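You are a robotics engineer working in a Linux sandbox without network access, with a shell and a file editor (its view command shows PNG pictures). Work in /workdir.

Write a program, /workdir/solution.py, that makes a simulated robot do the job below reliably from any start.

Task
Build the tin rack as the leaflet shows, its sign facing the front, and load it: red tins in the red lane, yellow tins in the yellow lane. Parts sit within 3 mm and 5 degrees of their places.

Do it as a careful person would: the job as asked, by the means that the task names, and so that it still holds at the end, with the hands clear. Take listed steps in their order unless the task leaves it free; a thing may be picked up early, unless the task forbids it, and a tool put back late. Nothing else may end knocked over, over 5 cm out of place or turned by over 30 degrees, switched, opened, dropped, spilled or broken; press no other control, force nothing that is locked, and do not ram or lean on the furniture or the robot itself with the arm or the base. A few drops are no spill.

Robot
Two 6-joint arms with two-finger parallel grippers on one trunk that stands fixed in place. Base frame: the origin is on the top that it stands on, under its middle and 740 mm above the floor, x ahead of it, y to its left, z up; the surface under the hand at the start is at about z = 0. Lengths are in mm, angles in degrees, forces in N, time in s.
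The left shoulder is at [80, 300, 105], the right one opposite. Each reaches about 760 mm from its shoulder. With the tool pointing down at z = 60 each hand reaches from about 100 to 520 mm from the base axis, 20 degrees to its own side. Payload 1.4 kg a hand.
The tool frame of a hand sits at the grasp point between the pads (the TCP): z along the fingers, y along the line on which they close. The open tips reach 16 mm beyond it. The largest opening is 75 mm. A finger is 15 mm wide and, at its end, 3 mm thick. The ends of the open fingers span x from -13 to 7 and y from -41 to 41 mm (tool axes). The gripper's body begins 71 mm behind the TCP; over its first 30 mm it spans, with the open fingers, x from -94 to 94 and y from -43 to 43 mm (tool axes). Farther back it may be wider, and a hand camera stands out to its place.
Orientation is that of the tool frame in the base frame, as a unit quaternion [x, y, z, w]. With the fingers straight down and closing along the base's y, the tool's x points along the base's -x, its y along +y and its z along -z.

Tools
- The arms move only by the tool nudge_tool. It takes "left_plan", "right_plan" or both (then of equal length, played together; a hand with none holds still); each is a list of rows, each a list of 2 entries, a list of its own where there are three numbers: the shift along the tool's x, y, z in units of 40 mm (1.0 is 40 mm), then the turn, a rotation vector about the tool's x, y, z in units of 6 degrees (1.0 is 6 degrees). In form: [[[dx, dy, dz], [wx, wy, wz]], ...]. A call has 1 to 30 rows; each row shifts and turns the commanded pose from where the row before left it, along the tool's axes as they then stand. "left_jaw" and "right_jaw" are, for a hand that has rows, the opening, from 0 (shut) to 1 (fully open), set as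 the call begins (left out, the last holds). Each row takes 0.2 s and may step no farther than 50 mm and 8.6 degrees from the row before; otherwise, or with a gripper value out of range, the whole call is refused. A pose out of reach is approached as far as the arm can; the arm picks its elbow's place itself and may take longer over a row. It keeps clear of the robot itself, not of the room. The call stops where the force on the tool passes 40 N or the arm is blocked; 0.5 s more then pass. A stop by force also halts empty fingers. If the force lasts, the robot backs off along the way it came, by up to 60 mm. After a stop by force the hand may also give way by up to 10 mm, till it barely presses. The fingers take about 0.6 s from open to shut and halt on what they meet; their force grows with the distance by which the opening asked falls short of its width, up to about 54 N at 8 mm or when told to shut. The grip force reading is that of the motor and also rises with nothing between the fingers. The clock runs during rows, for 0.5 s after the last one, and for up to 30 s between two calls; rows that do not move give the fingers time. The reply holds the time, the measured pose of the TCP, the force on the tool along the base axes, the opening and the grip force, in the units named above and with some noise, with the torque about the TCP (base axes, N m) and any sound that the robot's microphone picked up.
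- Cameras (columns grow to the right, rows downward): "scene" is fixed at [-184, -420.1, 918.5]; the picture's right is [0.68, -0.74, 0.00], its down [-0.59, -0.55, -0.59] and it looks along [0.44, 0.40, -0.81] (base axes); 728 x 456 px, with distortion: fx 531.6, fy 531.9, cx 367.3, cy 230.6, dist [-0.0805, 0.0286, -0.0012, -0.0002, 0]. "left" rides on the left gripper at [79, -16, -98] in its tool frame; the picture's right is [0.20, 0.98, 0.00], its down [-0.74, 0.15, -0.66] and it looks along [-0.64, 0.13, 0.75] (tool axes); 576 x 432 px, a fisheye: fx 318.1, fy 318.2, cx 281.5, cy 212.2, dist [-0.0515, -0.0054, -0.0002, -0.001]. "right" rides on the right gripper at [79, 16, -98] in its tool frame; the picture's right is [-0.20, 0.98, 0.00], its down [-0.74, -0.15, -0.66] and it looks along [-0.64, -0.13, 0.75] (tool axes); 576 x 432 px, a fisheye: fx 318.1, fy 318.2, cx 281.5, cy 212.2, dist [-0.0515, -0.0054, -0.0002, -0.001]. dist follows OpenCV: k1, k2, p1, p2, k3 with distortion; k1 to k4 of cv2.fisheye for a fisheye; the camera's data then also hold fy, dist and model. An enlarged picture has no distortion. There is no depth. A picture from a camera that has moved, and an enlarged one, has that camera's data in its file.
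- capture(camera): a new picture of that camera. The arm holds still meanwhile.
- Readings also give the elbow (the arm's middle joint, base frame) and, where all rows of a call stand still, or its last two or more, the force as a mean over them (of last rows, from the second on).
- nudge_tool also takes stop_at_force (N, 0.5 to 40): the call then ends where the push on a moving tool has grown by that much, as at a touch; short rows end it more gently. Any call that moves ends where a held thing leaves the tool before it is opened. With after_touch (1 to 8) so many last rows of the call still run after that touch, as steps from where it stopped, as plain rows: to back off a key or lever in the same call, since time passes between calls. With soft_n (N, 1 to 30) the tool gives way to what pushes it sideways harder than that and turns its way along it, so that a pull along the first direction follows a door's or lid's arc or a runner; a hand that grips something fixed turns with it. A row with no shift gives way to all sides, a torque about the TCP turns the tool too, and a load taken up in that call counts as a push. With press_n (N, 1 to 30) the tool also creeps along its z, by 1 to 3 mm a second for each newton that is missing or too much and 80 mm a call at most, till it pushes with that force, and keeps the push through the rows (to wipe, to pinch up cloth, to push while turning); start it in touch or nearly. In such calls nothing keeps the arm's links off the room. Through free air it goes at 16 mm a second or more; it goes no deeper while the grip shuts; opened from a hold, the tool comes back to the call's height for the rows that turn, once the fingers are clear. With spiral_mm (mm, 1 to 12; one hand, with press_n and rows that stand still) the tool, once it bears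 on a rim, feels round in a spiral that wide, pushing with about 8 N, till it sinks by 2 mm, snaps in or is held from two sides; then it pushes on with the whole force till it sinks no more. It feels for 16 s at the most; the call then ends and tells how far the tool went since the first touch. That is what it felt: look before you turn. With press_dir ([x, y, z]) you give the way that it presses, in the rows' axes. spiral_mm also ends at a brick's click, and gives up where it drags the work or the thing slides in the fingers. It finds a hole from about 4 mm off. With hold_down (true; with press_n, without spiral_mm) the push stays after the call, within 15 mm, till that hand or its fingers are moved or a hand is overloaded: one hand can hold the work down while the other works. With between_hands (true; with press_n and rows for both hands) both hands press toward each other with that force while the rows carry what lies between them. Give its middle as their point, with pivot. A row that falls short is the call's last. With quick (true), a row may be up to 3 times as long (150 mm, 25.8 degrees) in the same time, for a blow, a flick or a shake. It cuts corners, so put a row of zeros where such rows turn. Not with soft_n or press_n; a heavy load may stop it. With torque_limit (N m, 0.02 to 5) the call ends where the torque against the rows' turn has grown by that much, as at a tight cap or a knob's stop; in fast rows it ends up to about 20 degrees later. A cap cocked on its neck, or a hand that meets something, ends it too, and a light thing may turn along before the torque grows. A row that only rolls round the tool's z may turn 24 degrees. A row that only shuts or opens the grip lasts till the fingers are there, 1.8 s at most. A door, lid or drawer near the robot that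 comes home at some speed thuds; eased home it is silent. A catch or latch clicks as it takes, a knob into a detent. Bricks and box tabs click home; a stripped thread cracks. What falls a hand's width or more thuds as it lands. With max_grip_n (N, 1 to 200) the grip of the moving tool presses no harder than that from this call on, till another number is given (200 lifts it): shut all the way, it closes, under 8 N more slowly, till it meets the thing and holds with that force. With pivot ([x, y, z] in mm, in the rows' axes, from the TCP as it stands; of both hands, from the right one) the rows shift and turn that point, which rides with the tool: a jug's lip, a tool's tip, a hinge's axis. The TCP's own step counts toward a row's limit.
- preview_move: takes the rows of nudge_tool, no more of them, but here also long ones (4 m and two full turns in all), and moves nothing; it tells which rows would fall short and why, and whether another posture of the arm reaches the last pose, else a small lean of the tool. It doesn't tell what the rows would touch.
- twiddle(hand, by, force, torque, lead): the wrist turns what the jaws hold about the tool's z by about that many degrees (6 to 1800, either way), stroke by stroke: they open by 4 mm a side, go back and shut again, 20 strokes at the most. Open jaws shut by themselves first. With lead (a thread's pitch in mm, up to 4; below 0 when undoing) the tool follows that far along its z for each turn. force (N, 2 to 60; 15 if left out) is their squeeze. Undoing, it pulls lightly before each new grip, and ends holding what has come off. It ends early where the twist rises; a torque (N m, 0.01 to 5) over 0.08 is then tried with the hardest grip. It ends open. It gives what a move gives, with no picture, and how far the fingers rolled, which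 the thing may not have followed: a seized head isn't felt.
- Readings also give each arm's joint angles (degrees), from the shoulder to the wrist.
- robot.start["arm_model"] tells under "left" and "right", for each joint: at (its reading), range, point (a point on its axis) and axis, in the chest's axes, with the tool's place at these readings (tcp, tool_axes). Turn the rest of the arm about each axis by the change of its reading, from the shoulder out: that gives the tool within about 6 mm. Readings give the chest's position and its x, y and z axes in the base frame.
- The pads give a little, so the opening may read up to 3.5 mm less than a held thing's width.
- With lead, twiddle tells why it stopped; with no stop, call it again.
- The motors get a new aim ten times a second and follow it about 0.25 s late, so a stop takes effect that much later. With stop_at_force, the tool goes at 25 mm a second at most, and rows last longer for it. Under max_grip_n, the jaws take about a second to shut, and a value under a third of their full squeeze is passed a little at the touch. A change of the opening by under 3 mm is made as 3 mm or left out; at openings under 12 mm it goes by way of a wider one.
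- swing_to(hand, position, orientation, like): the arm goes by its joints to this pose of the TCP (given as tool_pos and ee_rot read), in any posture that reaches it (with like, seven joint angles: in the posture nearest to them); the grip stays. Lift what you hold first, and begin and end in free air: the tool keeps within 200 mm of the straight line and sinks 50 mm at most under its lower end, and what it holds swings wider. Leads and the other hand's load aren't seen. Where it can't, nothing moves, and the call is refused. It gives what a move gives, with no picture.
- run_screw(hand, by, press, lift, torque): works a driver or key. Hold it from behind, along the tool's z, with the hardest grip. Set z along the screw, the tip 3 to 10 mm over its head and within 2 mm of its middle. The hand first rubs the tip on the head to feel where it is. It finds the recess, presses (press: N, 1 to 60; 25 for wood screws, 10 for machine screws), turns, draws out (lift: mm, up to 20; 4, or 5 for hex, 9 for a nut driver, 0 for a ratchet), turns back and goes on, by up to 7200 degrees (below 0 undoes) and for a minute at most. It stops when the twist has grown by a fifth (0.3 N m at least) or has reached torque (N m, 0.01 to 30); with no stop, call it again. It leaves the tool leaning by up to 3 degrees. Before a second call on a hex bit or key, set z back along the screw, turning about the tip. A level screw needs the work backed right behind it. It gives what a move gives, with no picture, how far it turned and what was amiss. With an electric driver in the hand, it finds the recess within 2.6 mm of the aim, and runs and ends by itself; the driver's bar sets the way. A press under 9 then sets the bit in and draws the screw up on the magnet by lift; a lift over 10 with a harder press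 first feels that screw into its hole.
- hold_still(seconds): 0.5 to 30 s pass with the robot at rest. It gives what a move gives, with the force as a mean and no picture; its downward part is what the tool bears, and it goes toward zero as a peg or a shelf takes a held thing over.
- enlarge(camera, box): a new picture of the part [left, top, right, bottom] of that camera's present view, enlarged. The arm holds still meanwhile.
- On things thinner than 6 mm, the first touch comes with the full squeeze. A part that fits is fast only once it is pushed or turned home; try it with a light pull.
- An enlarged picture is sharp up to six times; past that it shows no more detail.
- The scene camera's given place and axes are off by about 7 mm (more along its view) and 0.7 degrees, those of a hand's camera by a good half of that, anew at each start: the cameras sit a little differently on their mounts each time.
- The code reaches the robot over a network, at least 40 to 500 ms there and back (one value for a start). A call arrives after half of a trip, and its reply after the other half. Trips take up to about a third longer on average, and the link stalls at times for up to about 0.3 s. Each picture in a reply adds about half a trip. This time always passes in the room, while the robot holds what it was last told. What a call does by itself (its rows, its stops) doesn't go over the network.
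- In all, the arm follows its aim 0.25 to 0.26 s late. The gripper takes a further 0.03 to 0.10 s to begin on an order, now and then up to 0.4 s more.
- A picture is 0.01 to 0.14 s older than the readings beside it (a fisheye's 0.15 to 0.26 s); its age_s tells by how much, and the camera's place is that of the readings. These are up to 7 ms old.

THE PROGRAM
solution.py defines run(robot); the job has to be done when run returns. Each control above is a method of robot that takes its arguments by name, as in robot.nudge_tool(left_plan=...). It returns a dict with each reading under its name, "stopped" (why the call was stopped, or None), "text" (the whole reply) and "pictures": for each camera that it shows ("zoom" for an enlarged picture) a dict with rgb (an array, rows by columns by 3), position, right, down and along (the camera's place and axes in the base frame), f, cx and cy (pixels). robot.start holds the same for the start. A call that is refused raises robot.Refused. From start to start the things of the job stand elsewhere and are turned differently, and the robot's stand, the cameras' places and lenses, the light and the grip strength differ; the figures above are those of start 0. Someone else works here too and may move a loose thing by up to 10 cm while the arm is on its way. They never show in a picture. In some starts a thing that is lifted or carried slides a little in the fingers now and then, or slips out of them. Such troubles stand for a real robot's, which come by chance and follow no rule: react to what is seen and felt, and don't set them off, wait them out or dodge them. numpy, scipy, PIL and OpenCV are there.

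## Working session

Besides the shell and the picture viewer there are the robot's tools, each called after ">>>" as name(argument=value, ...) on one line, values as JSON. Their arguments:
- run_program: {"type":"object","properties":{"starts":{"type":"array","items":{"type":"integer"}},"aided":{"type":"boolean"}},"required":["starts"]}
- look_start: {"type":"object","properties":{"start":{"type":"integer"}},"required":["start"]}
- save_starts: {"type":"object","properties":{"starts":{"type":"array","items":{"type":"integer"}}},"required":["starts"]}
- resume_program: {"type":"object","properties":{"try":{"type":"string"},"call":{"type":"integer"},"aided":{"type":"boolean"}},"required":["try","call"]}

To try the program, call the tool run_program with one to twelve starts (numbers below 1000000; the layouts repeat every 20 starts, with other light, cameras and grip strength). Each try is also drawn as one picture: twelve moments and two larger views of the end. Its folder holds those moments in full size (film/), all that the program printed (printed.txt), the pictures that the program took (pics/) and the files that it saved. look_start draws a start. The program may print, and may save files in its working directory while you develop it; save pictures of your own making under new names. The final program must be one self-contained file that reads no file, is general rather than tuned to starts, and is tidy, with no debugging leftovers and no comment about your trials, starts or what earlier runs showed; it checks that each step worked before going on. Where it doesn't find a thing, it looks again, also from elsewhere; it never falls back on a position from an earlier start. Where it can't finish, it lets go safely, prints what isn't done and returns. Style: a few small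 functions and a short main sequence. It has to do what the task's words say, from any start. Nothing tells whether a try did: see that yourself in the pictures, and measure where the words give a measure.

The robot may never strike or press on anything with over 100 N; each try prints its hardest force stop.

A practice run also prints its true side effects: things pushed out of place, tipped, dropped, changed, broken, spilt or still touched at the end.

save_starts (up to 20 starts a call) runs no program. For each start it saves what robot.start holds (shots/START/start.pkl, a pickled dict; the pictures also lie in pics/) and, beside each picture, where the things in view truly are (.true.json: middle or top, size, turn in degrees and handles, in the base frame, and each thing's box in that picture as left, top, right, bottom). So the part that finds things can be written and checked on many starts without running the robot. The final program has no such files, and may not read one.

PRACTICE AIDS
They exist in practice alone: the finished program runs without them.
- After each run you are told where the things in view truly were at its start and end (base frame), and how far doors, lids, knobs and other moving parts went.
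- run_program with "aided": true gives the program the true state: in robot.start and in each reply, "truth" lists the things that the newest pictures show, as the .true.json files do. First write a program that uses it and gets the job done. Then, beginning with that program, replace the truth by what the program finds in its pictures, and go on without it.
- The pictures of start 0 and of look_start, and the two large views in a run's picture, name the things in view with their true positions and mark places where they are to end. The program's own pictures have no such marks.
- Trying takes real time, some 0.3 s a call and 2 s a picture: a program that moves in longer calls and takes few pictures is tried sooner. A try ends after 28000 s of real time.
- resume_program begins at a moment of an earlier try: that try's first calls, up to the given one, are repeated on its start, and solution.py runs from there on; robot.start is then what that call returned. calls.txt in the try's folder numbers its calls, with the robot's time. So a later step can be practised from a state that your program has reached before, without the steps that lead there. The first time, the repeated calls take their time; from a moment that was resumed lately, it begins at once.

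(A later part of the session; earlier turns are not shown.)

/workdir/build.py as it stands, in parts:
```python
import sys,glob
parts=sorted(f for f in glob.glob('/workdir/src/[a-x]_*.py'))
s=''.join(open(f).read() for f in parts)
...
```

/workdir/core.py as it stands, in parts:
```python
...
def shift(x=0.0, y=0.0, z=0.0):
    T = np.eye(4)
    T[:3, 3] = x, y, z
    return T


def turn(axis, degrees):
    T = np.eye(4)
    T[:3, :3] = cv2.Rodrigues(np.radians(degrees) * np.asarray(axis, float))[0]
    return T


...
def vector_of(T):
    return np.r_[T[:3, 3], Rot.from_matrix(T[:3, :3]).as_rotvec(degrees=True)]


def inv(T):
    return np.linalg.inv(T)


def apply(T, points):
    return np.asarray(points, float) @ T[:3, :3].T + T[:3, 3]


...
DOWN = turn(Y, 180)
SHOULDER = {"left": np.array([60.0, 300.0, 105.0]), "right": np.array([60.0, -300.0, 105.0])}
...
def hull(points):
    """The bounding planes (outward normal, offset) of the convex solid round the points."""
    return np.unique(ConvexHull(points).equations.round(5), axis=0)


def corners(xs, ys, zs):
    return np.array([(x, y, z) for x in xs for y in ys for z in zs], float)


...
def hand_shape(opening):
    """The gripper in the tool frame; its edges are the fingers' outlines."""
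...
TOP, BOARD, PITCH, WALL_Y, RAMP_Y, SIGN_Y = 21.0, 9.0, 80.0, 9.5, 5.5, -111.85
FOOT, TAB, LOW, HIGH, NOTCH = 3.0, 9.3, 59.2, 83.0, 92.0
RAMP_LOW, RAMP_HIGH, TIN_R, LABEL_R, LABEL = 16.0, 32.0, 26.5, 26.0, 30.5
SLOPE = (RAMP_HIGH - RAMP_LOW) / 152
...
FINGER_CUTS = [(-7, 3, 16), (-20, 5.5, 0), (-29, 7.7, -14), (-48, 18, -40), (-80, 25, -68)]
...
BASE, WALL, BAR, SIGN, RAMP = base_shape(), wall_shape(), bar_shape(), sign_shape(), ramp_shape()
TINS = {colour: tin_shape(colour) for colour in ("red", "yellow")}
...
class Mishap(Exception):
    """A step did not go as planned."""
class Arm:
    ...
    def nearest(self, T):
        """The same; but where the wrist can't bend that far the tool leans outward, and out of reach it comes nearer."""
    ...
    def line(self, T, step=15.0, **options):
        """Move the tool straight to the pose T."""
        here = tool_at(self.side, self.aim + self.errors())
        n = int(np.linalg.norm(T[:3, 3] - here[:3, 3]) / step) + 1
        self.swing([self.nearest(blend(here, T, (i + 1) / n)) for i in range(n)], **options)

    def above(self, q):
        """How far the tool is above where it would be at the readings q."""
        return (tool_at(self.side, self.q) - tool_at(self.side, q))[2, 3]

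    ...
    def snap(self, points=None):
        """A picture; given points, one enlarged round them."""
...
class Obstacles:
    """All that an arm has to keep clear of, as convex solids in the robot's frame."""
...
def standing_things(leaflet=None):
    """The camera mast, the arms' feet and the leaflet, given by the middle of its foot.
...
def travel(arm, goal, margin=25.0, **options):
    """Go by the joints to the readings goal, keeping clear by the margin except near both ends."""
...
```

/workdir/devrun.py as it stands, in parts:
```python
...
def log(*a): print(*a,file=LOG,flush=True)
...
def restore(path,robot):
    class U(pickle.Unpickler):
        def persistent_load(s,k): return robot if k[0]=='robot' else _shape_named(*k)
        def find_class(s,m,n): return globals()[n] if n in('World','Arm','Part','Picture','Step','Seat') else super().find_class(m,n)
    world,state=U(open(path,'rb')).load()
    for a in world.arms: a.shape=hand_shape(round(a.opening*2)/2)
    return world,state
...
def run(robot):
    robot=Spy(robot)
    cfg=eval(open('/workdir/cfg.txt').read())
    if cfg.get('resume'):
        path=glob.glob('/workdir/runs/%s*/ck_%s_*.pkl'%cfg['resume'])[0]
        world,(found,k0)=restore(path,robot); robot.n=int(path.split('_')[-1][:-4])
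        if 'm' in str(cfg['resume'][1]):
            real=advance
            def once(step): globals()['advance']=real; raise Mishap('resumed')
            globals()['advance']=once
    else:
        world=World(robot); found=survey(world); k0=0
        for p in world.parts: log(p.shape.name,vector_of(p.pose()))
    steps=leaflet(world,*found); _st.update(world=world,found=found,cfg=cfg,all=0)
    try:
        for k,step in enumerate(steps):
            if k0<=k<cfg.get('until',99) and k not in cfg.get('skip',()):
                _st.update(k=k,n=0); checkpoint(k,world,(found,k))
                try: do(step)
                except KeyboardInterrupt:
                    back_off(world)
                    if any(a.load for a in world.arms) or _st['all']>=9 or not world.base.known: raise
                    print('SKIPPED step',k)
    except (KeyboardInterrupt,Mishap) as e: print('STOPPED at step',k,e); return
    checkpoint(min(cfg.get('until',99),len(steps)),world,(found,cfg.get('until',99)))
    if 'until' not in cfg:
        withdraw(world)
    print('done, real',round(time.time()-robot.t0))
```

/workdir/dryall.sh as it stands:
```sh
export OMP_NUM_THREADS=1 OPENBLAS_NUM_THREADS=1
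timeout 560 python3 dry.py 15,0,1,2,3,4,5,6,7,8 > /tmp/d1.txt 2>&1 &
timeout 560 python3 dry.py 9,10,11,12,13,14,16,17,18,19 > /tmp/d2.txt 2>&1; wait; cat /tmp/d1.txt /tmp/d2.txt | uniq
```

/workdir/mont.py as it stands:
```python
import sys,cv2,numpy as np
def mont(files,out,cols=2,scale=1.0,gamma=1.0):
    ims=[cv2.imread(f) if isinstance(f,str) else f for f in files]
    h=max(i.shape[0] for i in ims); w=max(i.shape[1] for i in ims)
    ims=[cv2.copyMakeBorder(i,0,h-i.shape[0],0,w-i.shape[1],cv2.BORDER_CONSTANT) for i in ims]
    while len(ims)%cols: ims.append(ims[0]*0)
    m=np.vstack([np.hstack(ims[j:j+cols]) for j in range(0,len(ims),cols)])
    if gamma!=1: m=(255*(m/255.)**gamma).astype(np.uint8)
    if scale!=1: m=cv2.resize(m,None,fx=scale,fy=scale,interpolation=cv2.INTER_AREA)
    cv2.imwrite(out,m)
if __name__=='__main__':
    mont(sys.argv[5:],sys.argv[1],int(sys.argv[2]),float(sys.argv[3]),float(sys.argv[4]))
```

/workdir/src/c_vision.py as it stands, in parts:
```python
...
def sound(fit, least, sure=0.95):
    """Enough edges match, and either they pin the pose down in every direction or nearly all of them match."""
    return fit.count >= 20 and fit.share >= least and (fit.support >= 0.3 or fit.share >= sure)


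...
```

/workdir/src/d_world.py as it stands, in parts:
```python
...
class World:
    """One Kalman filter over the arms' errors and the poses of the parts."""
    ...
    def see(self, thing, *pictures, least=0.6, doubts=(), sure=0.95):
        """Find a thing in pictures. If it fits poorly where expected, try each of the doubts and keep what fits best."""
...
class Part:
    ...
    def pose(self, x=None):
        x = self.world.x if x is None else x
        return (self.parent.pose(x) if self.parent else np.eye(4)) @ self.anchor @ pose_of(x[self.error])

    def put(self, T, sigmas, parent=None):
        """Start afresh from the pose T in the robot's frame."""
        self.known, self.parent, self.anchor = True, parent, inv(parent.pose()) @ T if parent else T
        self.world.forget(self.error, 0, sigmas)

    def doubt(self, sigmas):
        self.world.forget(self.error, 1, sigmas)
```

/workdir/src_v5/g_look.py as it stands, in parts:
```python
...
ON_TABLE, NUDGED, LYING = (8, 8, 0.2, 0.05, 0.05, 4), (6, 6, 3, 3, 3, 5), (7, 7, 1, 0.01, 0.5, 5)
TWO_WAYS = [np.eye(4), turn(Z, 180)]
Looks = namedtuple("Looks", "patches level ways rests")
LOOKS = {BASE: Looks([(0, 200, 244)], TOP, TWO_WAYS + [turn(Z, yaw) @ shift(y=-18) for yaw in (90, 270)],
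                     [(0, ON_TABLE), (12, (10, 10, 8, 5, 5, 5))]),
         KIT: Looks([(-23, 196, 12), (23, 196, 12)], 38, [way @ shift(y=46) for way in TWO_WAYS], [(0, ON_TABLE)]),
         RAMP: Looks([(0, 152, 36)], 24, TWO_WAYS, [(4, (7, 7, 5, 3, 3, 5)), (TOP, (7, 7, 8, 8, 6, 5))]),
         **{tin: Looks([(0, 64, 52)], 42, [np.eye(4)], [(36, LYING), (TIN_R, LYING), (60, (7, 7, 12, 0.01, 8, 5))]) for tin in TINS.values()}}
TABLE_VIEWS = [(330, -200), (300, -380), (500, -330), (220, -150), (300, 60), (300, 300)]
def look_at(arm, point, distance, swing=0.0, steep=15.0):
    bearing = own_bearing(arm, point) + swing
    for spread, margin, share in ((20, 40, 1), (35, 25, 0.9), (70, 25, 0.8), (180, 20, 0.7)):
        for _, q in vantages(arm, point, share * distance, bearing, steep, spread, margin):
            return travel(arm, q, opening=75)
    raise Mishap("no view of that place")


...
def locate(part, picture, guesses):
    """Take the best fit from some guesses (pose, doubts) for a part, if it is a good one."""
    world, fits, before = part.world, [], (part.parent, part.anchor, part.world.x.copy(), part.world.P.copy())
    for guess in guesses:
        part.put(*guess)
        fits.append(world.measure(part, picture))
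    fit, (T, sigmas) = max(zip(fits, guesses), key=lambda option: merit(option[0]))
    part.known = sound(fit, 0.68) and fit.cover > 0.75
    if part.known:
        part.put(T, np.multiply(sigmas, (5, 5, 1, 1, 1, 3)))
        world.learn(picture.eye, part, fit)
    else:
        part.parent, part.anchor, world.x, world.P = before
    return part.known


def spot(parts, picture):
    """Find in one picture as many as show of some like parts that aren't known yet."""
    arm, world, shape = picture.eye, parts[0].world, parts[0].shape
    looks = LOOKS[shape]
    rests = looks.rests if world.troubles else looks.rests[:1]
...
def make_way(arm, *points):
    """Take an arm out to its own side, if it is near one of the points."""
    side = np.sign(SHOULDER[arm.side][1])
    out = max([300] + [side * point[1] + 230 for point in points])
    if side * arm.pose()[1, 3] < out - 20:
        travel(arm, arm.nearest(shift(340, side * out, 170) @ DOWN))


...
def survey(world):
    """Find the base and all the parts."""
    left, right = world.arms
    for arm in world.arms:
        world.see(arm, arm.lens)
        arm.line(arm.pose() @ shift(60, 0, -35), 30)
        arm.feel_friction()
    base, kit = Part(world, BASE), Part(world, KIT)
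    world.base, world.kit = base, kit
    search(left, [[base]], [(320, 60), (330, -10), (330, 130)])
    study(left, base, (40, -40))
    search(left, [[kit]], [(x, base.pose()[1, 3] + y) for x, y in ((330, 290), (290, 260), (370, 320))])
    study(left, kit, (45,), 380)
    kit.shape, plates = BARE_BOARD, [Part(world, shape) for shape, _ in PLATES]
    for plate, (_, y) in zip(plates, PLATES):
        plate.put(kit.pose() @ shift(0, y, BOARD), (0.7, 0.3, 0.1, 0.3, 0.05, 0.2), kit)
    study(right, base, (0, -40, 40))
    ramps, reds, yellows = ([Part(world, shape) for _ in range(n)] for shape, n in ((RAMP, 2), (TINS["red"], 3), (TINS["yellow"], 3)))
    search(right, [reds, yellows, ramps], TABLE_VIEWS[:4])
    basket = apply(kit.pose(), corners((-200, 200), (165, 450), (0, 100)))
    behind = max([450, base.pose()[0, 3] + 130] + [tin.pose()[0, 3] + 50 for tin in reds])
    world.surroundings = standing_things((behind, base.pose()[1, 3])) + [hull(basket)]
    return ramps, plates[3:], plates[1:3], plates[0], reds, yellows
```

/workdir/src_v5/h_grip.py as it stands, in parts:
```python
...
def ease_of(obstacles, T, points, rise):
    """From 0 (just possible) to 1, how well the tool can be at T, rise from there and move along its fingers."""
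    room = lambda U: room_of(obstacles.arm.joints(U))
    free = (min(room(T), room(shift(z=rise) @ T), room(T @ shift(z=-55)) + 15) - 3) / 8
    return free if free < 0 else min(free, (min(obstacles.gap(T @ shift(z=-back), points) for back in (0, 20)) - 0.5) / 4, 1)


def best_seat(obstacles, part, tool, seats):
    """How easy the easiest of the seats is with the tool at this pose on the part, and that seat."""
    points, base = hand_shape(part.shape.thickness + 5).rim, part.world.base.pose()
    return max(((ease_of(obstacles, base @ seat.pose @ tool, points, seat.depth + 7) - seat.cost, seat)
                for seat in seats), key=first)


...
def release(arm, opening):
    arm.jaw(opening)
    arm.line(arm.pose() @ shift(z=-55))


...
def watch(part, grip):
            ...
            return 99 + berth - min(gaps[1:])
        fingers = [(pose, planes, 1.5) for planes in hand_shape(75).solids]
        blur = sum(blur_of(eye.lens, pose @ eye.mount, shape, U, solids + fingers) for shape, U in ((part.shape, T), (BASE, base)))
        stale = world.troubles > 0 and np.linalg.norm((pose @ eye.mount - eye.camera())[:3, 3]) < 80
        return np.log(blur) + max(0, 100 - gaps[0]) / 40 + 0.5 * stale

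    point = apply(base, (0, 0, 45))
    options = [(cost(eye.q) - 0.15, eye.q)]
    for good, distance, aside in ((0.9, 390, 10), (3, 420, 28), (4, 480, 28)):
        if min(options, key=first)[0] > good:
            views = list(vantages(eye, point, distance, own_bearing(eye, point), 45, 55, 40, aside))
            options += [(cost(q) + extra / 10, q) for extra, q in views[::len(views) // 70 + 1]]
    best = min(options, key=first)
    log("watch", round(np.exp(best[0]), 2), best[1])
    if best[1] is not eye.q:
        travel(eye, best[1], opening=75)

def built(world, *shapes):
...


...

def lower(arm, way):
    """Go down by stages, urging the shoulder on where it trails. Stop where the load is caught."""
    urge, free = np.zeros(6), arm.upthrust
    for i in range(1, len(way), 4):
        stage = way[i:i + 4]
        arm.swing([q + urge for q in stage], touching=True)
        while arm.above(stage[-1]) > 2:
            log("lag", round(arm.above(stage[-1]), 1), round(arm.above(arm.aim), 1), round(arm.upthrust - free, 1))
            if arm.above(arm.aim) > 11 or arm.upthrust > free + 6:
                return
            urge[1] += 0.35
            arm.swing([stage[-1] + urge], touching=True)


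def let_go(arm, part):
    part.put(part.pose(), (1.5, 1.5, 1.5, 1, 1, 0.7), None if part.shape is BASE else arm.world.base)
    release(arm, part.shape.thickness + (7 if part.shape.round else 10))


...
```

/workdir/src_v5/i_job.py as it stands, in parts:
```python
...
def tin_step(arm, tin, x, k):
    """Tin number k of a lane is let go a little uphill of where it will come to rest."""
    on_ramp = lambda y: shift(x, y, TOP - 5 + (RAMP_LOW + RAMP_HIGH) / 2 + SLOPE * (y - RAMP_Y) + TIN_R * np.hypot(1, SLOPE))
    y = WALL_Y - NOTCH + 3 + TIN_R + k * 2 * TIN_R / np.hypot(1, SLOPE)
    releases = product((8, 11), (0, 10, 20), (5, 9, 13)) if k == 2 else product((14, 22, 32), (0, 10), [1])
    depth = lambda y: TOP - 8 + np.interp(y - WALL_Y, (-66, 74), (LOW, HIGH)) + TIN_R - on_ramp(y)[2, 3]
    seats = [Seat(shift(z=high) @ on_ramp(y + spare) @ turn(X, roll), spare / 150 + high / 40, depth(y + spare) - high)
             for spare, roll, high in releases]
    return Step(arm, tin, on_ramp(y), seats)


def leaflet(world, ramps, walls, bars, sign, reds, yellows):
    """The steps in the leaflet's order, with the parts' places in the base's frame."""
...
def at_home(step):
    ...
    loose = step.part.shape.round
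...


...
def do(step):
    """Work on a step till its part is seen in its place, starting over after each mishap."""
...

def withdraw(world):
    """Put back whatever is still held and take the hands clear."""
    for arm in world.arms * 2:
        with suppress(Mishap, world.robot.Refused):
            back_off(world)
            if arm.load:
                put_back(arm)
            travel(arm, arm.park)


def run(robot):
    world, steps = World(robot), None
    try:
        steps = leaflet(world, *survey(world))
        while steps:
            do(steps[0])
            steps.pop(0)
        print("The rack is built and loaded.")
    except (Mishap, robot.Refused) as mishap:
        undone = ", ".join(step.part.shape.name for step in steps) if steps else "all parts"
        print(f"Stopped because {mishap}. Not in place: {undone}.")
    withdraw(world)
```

```bash
cd /workdir; python3 - <<'E'
def sub(f,a,b):
    p='/workdir/src/'+f; s=open(p).read(); assert s.count(a)==1,(f,a,s.count(a)); open(p,'w').write(s.replace(a,b))
sub('g_look.py','"patches level ways rests")','"patches level least ways rests")')
sub('g_look.py','Looks([(0, 200, 244)], TOP, ','Looks([(0, 200, 244)], TOP, 0.86, ')
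sub('g_look.py','(23, 196, 12)], 38, ','(23, 196, 12)], 38, 0.76, ')
sub('g_look.py','Looks([(0, 152, 36)], 24, ','Looks([(0, 152, 36)], 24, 0.8, ')
sub('g_look.py','Looks([(0, 64, 52)], 42, ','Looks([(0, 64, 52)], 42, 0.8, ')
sub('g_look.py','sound(fit, 0.68) and fit.cover','sound(fit, LOOKS[part.shape].least) and fit.cover')
sub('g_look.py','''        if part.known:
            return
    raise Mishap(f"the {part.shape.name} can't be found")
''','''        if part.known:
            return bound_table(world)
    raise Mishap(f"the {part.shape.name} can't be found")


def bound_table(world):
    """The leaflet stands somewhere behind the base and the red tins, and a basket beyond the parts board."""
    backs = [part.pose()[0, 3] + (130 if part is world.base else 50) for part in world.parts if part.shape in (BASE, TINS["red"])]
    world.leaflet[0] = max(world.leaflet[0], *backs)
    basket = apply(world.kit.pose(), corners((-200, 200), (165, 500), (0, 100)))
    world.surroundings = standing_things(world.leaflet) + [hull(basket)]
''')
sub('g_look.py','''    basket = apply(kit.pose(), corners((-200, 200), (165, 450), (0, 100)))
    behind = max([450, base.pose()[0, 3] + 130] + [tin.pose()[0, 3] + 50 for tin in reds])
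    world.surroundings = standing_things((behind, base.pose()[1, 3])) + [hull(basket)]
''','''    world.leaflet = [450, base.pose()[1, 3]]
    bound_table(world)
''')
sub('h_grip.py','((0.9, 390, 10), (3, 420, 28), (4, 480, 28))','((0.9, 390, 10), (1.7, 420, 28), (2, 480, 28))')
sub('h_grip.py','''def lower(arm, way):
    """Go down by stages, urging the shoulder on where it trails. Stop where the load is caught."""
    urge, free = np.zeros(6), arm.upthrust
    for i in range(1, len(way), 4):
        stage = way[i:i + 4]
        arm.swing([q + urge for q in stage], touching=True)
        while arm.above(stage[-1]) > 2:
''','''def lower(arm, way, trail=2.0):
    """Go down by stages, urging the shoulder on where it trails. Stop where the load is caught."""
    free = arm.upthrust
    for i in range(1, len(way), 4):
        stage, urge = way[i:i + 4], np.zeros(6)
        arm.swing(stage, touching=True)
        while arm.above(stage[-1]) > trail:
''')
sub('h_grip.py','''        lower(arm, way)
        log("felt"''','''        lower(arm, way, max(2, slack / 2))
        log("felt"''')
sub('h_grip.py','hand_shape(part.shape.thickness + 5).rim, part.world','hand_shape(part.shape.thickness + (8 if part.shape.round else 5)).rim, part.world')
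sub('i_job.py','product((8, 11), (0, 10, 20), (5, 9, 13))','product((5, 8, 11), (0, 10, 20), (9, 13, 17))')
sub('i_job.py','''def withdraw(world):''','''def look_over(world, swing):
    """Measure the walls and bars of the loaded rack with both cameras."""
    base = world.base
    for arm in world.arms:
        look_at(arm, apply(base.pose(), (0, 0, 45)), 380, swing * np.sign(SHOULDER[arm.side][1]), 45)
    pictures = [arm.snap(np.vstack([apply(part.pose(), part.shape.rim) for part in [base] + base.contents])) for arm in world.arms]
    world.see(base, *pictures, doubts=[(3, 3, 0, 0, 0, 2)])
    for bar in built(world, BAR):
        bar.doubt((0.5, 1, 3, 2, 1.5, 0.5))
    return all([world.see(bar, *pictures, least=0.7, doubts=[NUDGED]) for bar in built(world, BAR)])


def press(step):
    """Press a bar down with shut fingers, over the wall where it stands highest."""
    arm, bar = step.arm, step.part
    rise = lambda x: apply(inv(bar.world.base.pose() @ step.home) @ bar.pose(), (x, 0, 0))[2] - abs(x) / 40
    top = bar.pose() @ shift(max((-PITCH, 0, PITCH), key=rise), 0, 36)
    make_way(arm.other, top[:3, 3])
    obstacles = Obstacles(arm, [bar])
    tools = [(abs(tilt), top @ turn(Z, yaw) @ DOWN @ turn(Y, tilt) @ shift(z=-16)) for yaw, tilt in product(range(0, 360, 45), range(-30, 31, 10))]
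    tool = inv(bar.pose()) @ max(tools, key=lambda option: ease_of(obstacles, option[1], hand_shape(0).rim, 20) - option[0] / 100)[1]
    way = lambda: [arm.nearest(shift(z=height) @ bar.pose() @ tool) for height in np.arange(15, -26, -2.5)]
    travel(arm, way()[0], opening=0)
    bar.world.see(bar, arm.snap())
    arm.line(shift(z=15) @ bar.pose() @ tool)
    lower(arm, way())
    log("pressed", vector_of(inv(bar.pose() @ tool) @ arm.pose()))
    arm.line(shift(z=40) @ arm.pose())
    bar.put(bar.world.base.pose() @ step.home, (0.5, 1, 3, 2, 1.5, 0.5), bar.world.base)


def secure(steps):
    """Loading may lever a wall up, and a bar with it. Check the bars, and press them home if need be."""
    world = steps[0].part.world
    for swing in (0, 25, -25, 10, -10):
        with suppress(Mishap):
            if look_over(world, swing):
                high = [step for step in steps if step.part.shape is BAR and not at_home(step)]
                if not high:
                    return
                press(high[-1])
    raise Mishap("the cross bars are not seen to sit right")


def withdraw(world):''')
sub('i_job.py','''    world, steps = World(robot), None
    try:
        steps = leaflet(world, *survey(world))
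        while steps:
            do(steps[0])
            steps.pop(0)
        print("The rack is built and loaded.")
    except (Mishap, robot.Refused) as mishap:
        undone = ", ".join(step.part.shape.name for step in steps) if steps else "all parts"
        print(f"Stopped because {mishap}. Not in place: {undone}.")
''','''    world, undone = World(robot), ["everything"]
    try:
        steps = leaflet(world, *survey(world))
        undone = [step.part.shape.name for step in steps] + ["the last check"]
        for step in steps:
            do(step)
            undone.pop(0)
        secure(steps)
        print("The rack is built and loaded.")
    except (Mishap, robot.Refused) as mishap:
        print(f"Stopped because {mishap}. Not done: {', '.join(undone)}.")
''')
p='/workdir/devrun.py'; s=open(p).read()
s=s.replace('''    if 'until' not in cfg:
        withdraw(world)''','''    if 'until' not in cfg:
        try: secure(steps)
        except Mishap as e: print('SECURE',e)
        withdraw(world)''')
s=s.replace('''        world,(found,k0)=restore(path,robot);''','''        world,(found,k0)=restore(path,robot); world.__dict__.setdefault('leaflet',[450,world.base.pose()[1,3]]);''')
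open(p,'w').write(s)
E
python3 build.py devrun.py; ls runs/036_start52/ck_14*; echo "{'resume':('036_start52',14)}" > cfg.txt
```

```text
runs/036_start52/ck_14_594.pkl
```

>>> resume_program(try="036_start52", call=594)

```text
start 52: the program ran to its end; ended at 978 s after 30 calls; force stops 0; side effects: none; picture: runs/037_start52/film.png
truly, at the start (base frame, mm): tin rack base middle [295.0, 117.0, 11.0], turned -94.0 degrees; lane wall middle [275.0, 528.0, 51.0], turned -84.0 degrees; lane wall middle [280.0, 482.0, 51.0], turned -84.0 degrees; lane wall middle [285.0, 436.0, 51.0], turned -84.0 degrees; cross bar middle [290.0, 390.0, 27.0], turned 6.0 degrees; cross bar middle [295.0, 345.0, 27.0], turned 6.0 degrees; lane ramp middle [540.0, -306.0, 16.0], turned 107.0 degrees; lane ramp middle [270.0, -385.0, 16.0], turned 70.0 degrees; tomato paste tin middle [189.0, -49.0, 36.0], turned -91.0 degrees; tomato paste tin middle [277.0, -51.0, 36.0], turned -91.0 degrees; tomato paste tin middle [365.0, -54.0, 36.0], turned -92.0 degrees; chilli paste tin middle [187.0, -149.0, 36.0], turned -91.0 degrees; chilli paste tin middle [275.0, -151.0, 36.0], turned -91.0 degrees; chilli paste tin middle [363.0, -154.0, 36.0], turned -92.0 degrees; rack sign middle [300.0, 299.0, 27.0], turned 6.0 degrees; plywood parts board middle [287.0, 413.0, 15.0], turned -84.0 degrees
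truly, at the end (base frame, mm): tin rack base middle [295.0, 117.0, 11.0], turned -94.0 degrees; lane wall middle [299.0, 36.0, 54.0], turned -94.0 degrees; lane wall middle [304.0, 116.0, 54.0], turned -94.0 degrees; lane wall middle [310.0, 196.0, 54.0], turned -94.0 degrees; cross bar middle [396.0, 110.0, 85.0], turned -94.0 degrees; cross bar middle [212.0, 122.0, 61.0], turned -94.0 degrees; tomato paste tin middle [349.0, 152.0, 70.0], turned -4.0 degrees; tomato paste tin middle [297.0, 157.0, 65.0], turned -4.0 degrees; tomato paste tin middle [244.0, 159.0, 59.0], turned -4.0 degrees; chilli paste tin middle [344.0, 74.0, 70.0], turned -4.0 degrees; chilli paste tin middle [292.0, 79.0, 65.0], turned -4.0 degrees; chilli paste tin middle [239.0, 82.0, 59.0], turned -4.0 degrees; rack sign middle [184.0, 124.0, 29.0], turned -94.0 degrees; plywood parts board middle [287.0, 413.0, 15.0], turned -84.0 degrees; tin board middle [274.0, -164.0, 9.0], turned -91.0 degrees; tin rack leaflet middle [555.0, 120.0, 133.0], turned -90.0 degrees
done, real 45
```

```bash
cd /workdir; cat runs/037_start52/log.txt | cut -c1-160; python3 mont.py v/m0.png 3 0.55 1.0 runs/037_start52/o00[1-6].jpg
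```

```text
== checkpoint 14 call 594 real 0 {}
#596 935s l 7 {'left_jaw': 1.0} p [224.2 192.1 218.8] f [2. 1. 2.] q [  6 -22 105  81  63  20] g 74.9  
#598 937s r 7 {'right_jaw': 1.0} p [253.4 -24.1 262.8] f [2. 2. 2.] q [ 60   2  73  78  88 -51] g 74.9  
  o001 l base       0.75/0.52/155 d [ 0.1  -0.65 -0.54 -0.05  0.06 -0.24] s [1.68 2.82 2.18 0.49 0.19 0.4 ] 0.7s
  o002 r base       0.94/0.79/102 d [-2.08  0.86  0.82  0.07  0.18 -0.06] s [2.44 1.93 3.3  0.26 0.41 0.28] 0.1s
  o003 l cross bar  0.67/0.22/203 d [ 0.45  1.11  2.39  0.17 -0.65  0.64] s [0.54 1.02 3.03 2.01 1.5  0.51] 0.3s
  o004 r cross bar  0.79/0.17/145 d [ 0.04  0.49  1.87 -3.15 -0.49  0.09] s [0.57 1.02 3.03 2.01 1.5  0.51] 0.2s
  o005 l cross bar  0.86/0.74/206 d [ 0.42 -0.37  6.29 -8.29 -1.38  0.3 ] s [6.02 6.09 4.26 3.61 3.36 5.03] 0.3s
  o006 r cross bar  0.97/0.90/94 d [-0.22 -1.    1.17  0.53  0.16 -0.05] s [0.33 0.45 0.88 0.28 0.49 0.3 ] 0.1s
doubt (6, 6, 3, 3, 3, 5) left 0.88 against 0.55 False
  o007 l cross bar  0.97/0.90/179 d [-0.02  1.98  2.03  0.15 -0.34  0.51] s [0.55 1.02 3.04 2.01 1.5  0.51] 0.1s
  o008 r cross bar  0.79/0.42/199 d [-0.24 -0.13 -0.54 -0.19 -0.14  0.03] s [0.39 0.6  0.78 0.47 0.34 0.4 ] 0.2s
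home? True [ 0.23  2.    1.21  0.92 -0.74  0.16] 2.3 2.5
home? True [ 0.29 -1.81  6.15 -7.86 -1.35  0.02] 3.4 8.9
#602 945s r 17  p [ 346.7 -293.9  171.1] f [-2.  0. -0.] q [ 1 11 81 85 89 -3] g 74.9  
#604 949s l 16 {'left_jaw': 0.0} p [216.9 125.8 115.9] f [-1.  1.  0.] q [ 45  -2 108  74  75 -46] g 0.0  
  o009 l cross bar  0.90/0.80/92 d [-0.11 -1.11 -0.8  -0.51  0.18 -0.38] s [1.46 1.44 1.41 0.37 0.34 0.38] 0.1s
#606 951s l 2  p [215.1 126.4 116.7] f [-1.  1. -1.] q [ 45  -2 108  74  74 -47] g 0.0  
#607 952s l 5  p [216.3 123.6 106.6] f [1. 0. 1.] q [ 45  -2 110  71  74 -47] g 0.0  
#608 954s l 5  p [215.9 124.   99.5] f [0. 0. 2.] q [ 45  -2 112  70  74 -47] g 0.0  
#609 956s l 5  p [216.2 123.7  96.4] f [ 2. -1.  8.] q [ 45  -2 113  68  74 -47] g 0.0  
lag 8.7 8.7 9.3
pressed [-0.33  0.98  6.52 -0.25 -0.46  0.26]
#610 958s l 5  p [215.6 122.9 137.9] f [-0.  1. -1.] q [ 45  -3 104  77  74 -47] g 0.0  
#612 962s l 15 {'left_jaw': 1.0} p [184.9 154.3 220.3] f [ 0. -2.  1.] q [ 40 -28 105  79  90  44] g 74.9  
#614 966s r 12 {'right_jaw': 1.0} p [192.5  -9.  250.3] f [1. 2. 2.] q [60 -3 82 71 84 20] g 74.9  
  o010 l base       0.84/0.50/122 d [-1.93  3.49  1.37  0.3  -0.1   0.67] s [2.33 2.43 2.77 0.42 0.34 0.34] 0.5s
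  o011 r base       0.81/0.61/175 d [-1.77 -0.43  0.09 -0.04  0.09  0.03] s [2.51 2.46 3.2  0.26 0.4  0.34] 0.6s
  o012 l cross bar  0.84/0.63/212 d [-0.25 -1.08 -1.45 -0.13 -0.25 -0.01] s [0.73 1.42 4.25 2.83 2.12 0.71] 0.3s
  o013 r cross bar  0.70/0.49/202 d [-0.01  0.01  0.03  0.1   0.13 -0.01] s [0.32 0.28 0.54 0.24 0.42 0.27] 0.1s
  o014 l cross bar  0.97/0.75/135 d [-0.18 -1.04 -2.79  0.8   0.48 -0.08] s [0.61 1.06 3.09 2.03 1.51 0.52] 0.1s
  o015 r cross bar  0.93/0.79/169 d [ 0.01 -0.14  0.69  0.11 -0.01 -0.19] s [0.39 0.65 0.84 1.12 0.33 0.47] 0.1s
home? True [ 0.08  0.9  -1.1   1.78 -0.26 -0.11] 1.1 -0.6
home? True [-0.24 -1.09 -1.31 -0.04 -0.24 -0.03] 1.2 -0.9
#618 971s l 11  p [395.6 299.3 132.8] f [-5.  0. -2.] q [ 0 25 72 83 90  0] g 74.9  
#620 975s r 13  p [ 397.1 -293.7  124.9] f [-5.  1. -2.] q [ 1 25 74 82 90  0] g 74.9  
#622 976s l 2  p [396.8 297.5 131.9] f [-1.  1.  1.] q [ 0 25 72 83 90  0] g 74.9  
#624 978s r 2  p [ 397.7 -295.3  125. ] f [-2.  0. -1.] q [ 1 26 73 82 90  0] g 74.9  
```

View /workdir/v/m0.png

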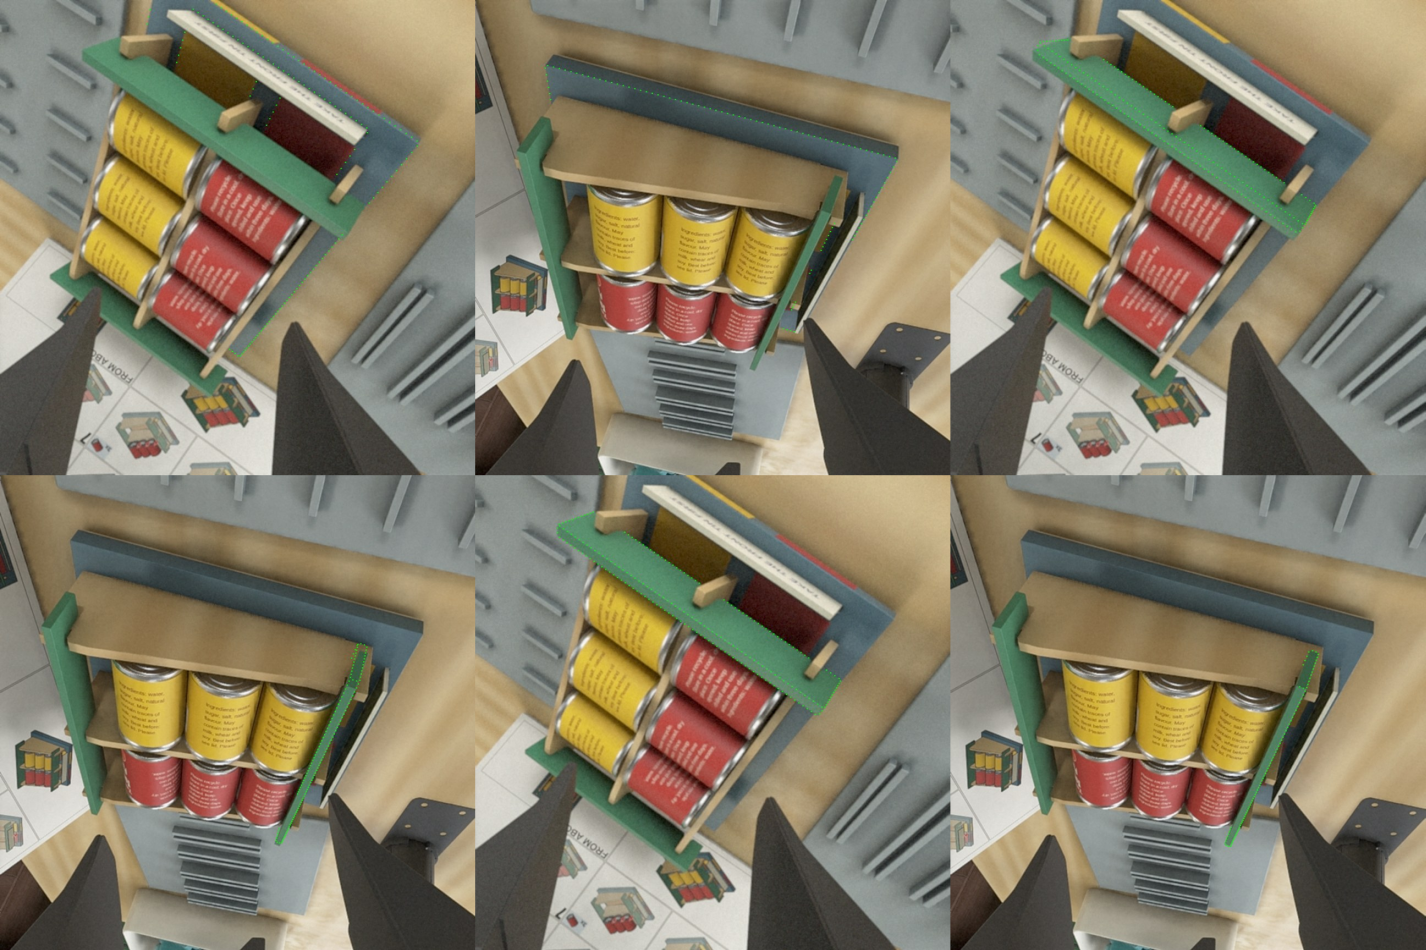

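```bash
cd /workdir; echo "{}" > cfg.txt; export V=1; bash dryall.sh 2>&1 | grep "grip.*tin\|ok\|FAIL\|MISHAP\|Stopped\|slow" | awk '/grip/{n++; if (n%3==0) {gsub(/ +/," "); printf "%s %s %s | ", $4, $(NF-7) "," $(NF-6) "," $(NF-5) "," $(NF-4), $NF}; next} {print}' | cut -c1-200
```

```text
      MISHAP the base can't be found
    MISHAP ramp the base can't be found
0.01 [-40.,60.42,85.43,10. right | 0.03 [40.,60.42,85.43,10. right | 15 ok sim 587 calls 251 pics 135 cpu 55
0.03 [-40.,60.42,85.43,10. left | 0.01 [40.,60.42,85.43,10. right | 0 ok sim 592 calls 247 pics 137 cpu 24
0.03 [-40.,60.42,85.43,10. left | -0.1 [40.,60.42,85.43,10. right | 1 ok sim 562 calls 242 pics 137 cpu 24
0.03 [-40.,60.42,85.43,10. left | -0.05 [40.,60.42,85.43,10. right | 2 ok sim 544 calls 231 pics 132 cpu 25
0.03 [-40.,60.42,85.43,10. left | -0.07 [40.,60.42,85.43,10. right | 3 ok sim 575 calls 243 pics 135 cpu 26
-0.06 [-40.,60.42,85.43,10. right | 0.02 [40.,60.42,85.43,10. right | 4 ok sim 570 calls 242 pics 140 cpu 24
0.03 [-40.,60.42,85.43,10. left | -0.05 [40.,60.42,85.43,10. right | 5 ok sim 599 calls 253 pics 141 cpu 24
0.03 [-40.,60.42,85.43,10. left | 0.01 [40.,60.42,85.43,10. right | 6 ok sim 544 calls 233 pics 133 cpu 23
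      MISHAP the base can't be found
    MISHAP ramp the base can't be found
-0.06 [-40.,60.42,85.43,10. right | 0.03 [40.,60.42,85.43,10. right | 7 ok sim 674 calls 288 pics 149 cpu 55
0.03 [-40.,60.42,85.43,10. left | -0.05 [40.,60.42,85.43,10. right | 8 ok sim 569 calls 243 pics 137 cpu 25
0.03 [-40.,60.42,85.43,10. left | -0.05 [40.,60.42,85.43,10. right | 9 ok sim 626 calls 259 pics 142 cpu 26
-0.05 [-40.,60.42,85.43,10. right | 0.03 [40.,60.42,85.43,10. right | 10 ok sim 565 calls 241 pics 140 cpu 25
      MISHAP the base can't be found
    MISHAP ramp the base can't be found
      MISHAP the base can't be found
    MISHAP ramp the base can't be found
0.01 [-40.,60.42,85.43,10. right | 0.03 [40.,60.42,85.43,10. right | 11 ok sim 619 calls 267 pics 138 cpu 81
0.03 [-40.,60.42,85.43,10. left | -0.05 [40.,60.42,85.43,10. right | 12 ok sim 572 calls 246 pics 137 cpu 26
-0.05 [-40.,60.42,85.43,10. right | 0.03 [40.,60.42,85.43,10. right | 13 ok sim 573 calls 243 pics 143 cpu 25
-0.05 [-40.,60.42,85.43,10. right | 0.03 [40.,60.42,85.43,10. right | 14 ok sim 658 calls 276 pics 153 cpu 28
0.03 [-40.,60.42,85.43,10. left | -0.05 [40.,60.42,85.43,10. right | 16 ok sim 551 calls 235 pics 132 cpu 23
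-0.07 [-40.,60.42,85.43,10. right | 0.01 [40.,60.42,85.43,10. right | 17 ok sim 544 calls 232 pics 133 cpu 25
0.01 [-40.,60.42,85.43,10. left | 0.01 [40.,60.42,85.43,10. right | 18 ok sim 591 calls 248 pics 136 cpu 23
0.03 [-40.,60.42,85.43,10. left | 0.03 [40.,60.42,85.43,10. left | 19 ok sim 570 calls 244 pics 136 cpu 23
```

```bash
cd /workdir; cat > t31.py <<'E'
from devlib import *
on_ramp = lambda y: shift(40, y, TOP - 5 + (RAMP_LOW + RAMP_HIGH) / 2 + SLOPE * (y - RAMP_Y) + TIN_R * np.hypot(1, SLOPE))
yk=lambda k: WALL_Y - NOTCH + 3 + TIN_R + k * 2 * TIN_R / np.hypot(1, SLOPE)
bar=shift(0,WALL_Y+NOTCH,TOP-8+HIGH-28)
def dense(op):
    P=[]
    for s in (-1,1):
        for (x0,t0,z0),(x1,t1,z1) in zip(FINGER_CUTS,FINGER_CUTS[1:]):
            for u in np.linspace(0,1,12): P.append((0,s*(op/2+t0+(t1-t0)*u),z0+(z1-z0)*u))
    return np.array(P)
def gap(P,shape,T): return min((P@(pl@inv(T))[:,:3].T+(pl@inv(T))[:,3]).max(1).min() for pl in shape.solids)
for high in (9,13,17,22):
  for roll in (0,5,10,15,20):
    out=[]
    for spare in (4,6,8,10,12):
        T=shift(z=high)@on_ramp(yk(2)+spare)@turn(X,roll)@shift(z=-1.2)@DOWN
        P=apply(T,dense(60)); out.append(f'{gap(P,TINS["red"],on_ramp(yk(1))):4.1f}/{gap(P,BAR,bar):4.1f}')
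    print(high,roll,' '.join(out))
E
python3 t31.py
```

```text
9 0 -2.6/ 0.6 -0.6/-0.5  1.4/-2.4  3.4/-2.6  5.4/-3.0
9 5 -2.2/ 2.8 -0.3/ 1.5  1.7/ 0.2  3.6/-1.5  5.6/-2.9
9 10 -2.7/ 5.6 -0.6/ 3.8  1.2/ 2.2  3.2/ 0.6  5.1/-1.4
9 15 -3.2/ 5.8 -1.4/ 3.8  0.6/ 1.8  2.4/-0.2  4.3/-2.2
9 20 -4.2/ 5.2 -2.3/ 3.2 -0.5/ 1.2  1.0/-0.8  2.7/-2.8
13 0 -1.9/ 1.6  0.1/ 0.5  2.1/-1.0  4.1/-2.6  6.1/-3.0
13 5 -1.3/ 4.2  0.7/ 2.2  2.6/ 0.9  4.6/-0.4  6.6/-2.3
13 10 -1.3/ 6.2  0.6/ 4.6  2.5/ 2.6  4.5/ 0.6  6.3/-1.4
13 15 -1.6/ 5.8  0.2/ 3.8  2.2/ 1.8  4.0/-0.2  5.9/-2.2
13 20 -2.3/ 5.2 -0.4/ 3.2  1.4/ 1.2  3.3/-0.8  5.1/-2.8
17 0 -1.1/ 2.5  0.9/ 1.4  2.9/ 0.4  4.9/-1.6  6.9/-3.0
17 5 -0.3/ 4.9  1.6/ 3.6  3.6/ 1.6  5.5/-0.2  7.5/-2.0
17 10 -0.1/ 6.6  1.9/ 4.6  3.9/ 2.6  5.7/ 0.6  7.7/-1.4
17 15 -0.1/ 5.8  1.9/ 3.8  3.7/ 1.8  5.6/-0.2  7.5/-2.2
17 20 -0.3/ 5.2  1.5/ 3.2  3.3/ 1.2  5.2/-0.8  7.0/-2.8
22 0  0.2/ 4.4  2.0/ 2.6  3.9/ 0.8  5.9/-0.8  7.9/-2.6
22 5  0.8/ 5.7  2.8/ 3.8  4.8/ 2.0  6.8/ 0.2  8.7/-1.7
22 10  1.6/ 6.6  3.4/ 4.6  5.4/ 2.6  7.3/ 0.6  9.2/-1.4
22 15  1.9/ 5.8  3.8/ 3.8  5.7/ 1.8  7.5/-0.2  9.5/-2.2
22 20  2.0/ 5.2  4.0/ 3.2  5.7/ 1.2  7.6/-0.8  9.4/-2.8
```

```bash
cd /workdir; python3 - <<'E'
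def sub(f,a,b):
    p='/workdir/src/'+f; s=open(p).read(); assert s.count(a)==1,(f,a,s.count(a)); open(p,'w').write(s.replace(a,b))
sub('h_grip.py','hand_shape(part.shape.thickness + (8 if part.shape.round else 5)).rim, part.world','hand_shape(part.shape.thickness + 4.5).rim, part.world')
sub('h_grip.py','release(arm, part.shape.thickness + (7 if part.shape.round else 10))','release(arm, part.shape.thickness + (4.5 if part.shape.round else 10))')
sub('i_job.py','product((5, 8, 11), (0, 10, 20), (9, 13, 17))','product([6.5], (0, 5, 10, 15, 20), [16])')
sub('i_job.py','spare / 150 + high / 40, depth','spare / 150, depth')
E
python3 build.py devrun.py; export OMP_NUM_THREADS=1; (V=1 python3 dry.py 1,3,13 > /tmp/d1.txt &) ; V=1 python3 dry.py 0,4,19 > /tmp/d2.txt; sleep 5; cat /tmp/d1.txt /tmp/d2.txt | grep "grip.*tin\|ok\|FAIL\|MISHAP\|Stopped\|slow" | awk '/grip/{n++; if (n%3==0) {gsub(/ +/," "); printf "%s %s %s | ", $4, $(NF-7) "," $(NF-6) "," $(NF-5) "," $(NF-4), $NF}; next} {print}' | cut -c1-200; cat cfg.txt
```

```text
0.31 [-40.,58.92,88.27,15. right | 0.59 [40.,58.92,88.27,15. right | 1 ok sim 552 calls 240 pics 137 cpu 19
0.32 [-40.,58.92,88.27,20. right | 0.53 [40.,58.92,88.27,20. right | 3 ok sim 562 calls 240 pics 135 cpu 20
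0.75 [-40.,58.92,88.27,10. right | 0.76 [40.,58.92,88.27,10. right | 13 ok sim 573 calls 243 pics 143 cpu 22
0.59 [-40.,58.92,88.27,15. right | 0.75 [40.,58.92,88.27,10. right | 0 ok sim 581 calls 245 pics 137 cpu 21
0.68 [-40.,58.92,88.27,10. right | 0.76 [40.,58.92,88.27,10. right | 4 ok sim 569 calls 241 pics 140 cpu 21
0.46 [-40.,58.92,88.27,10. right | 0.59 [40.,58.92,88.27,15. right | 19 ok sim 551 calls 240 pics 136 cpu 18
{}
```

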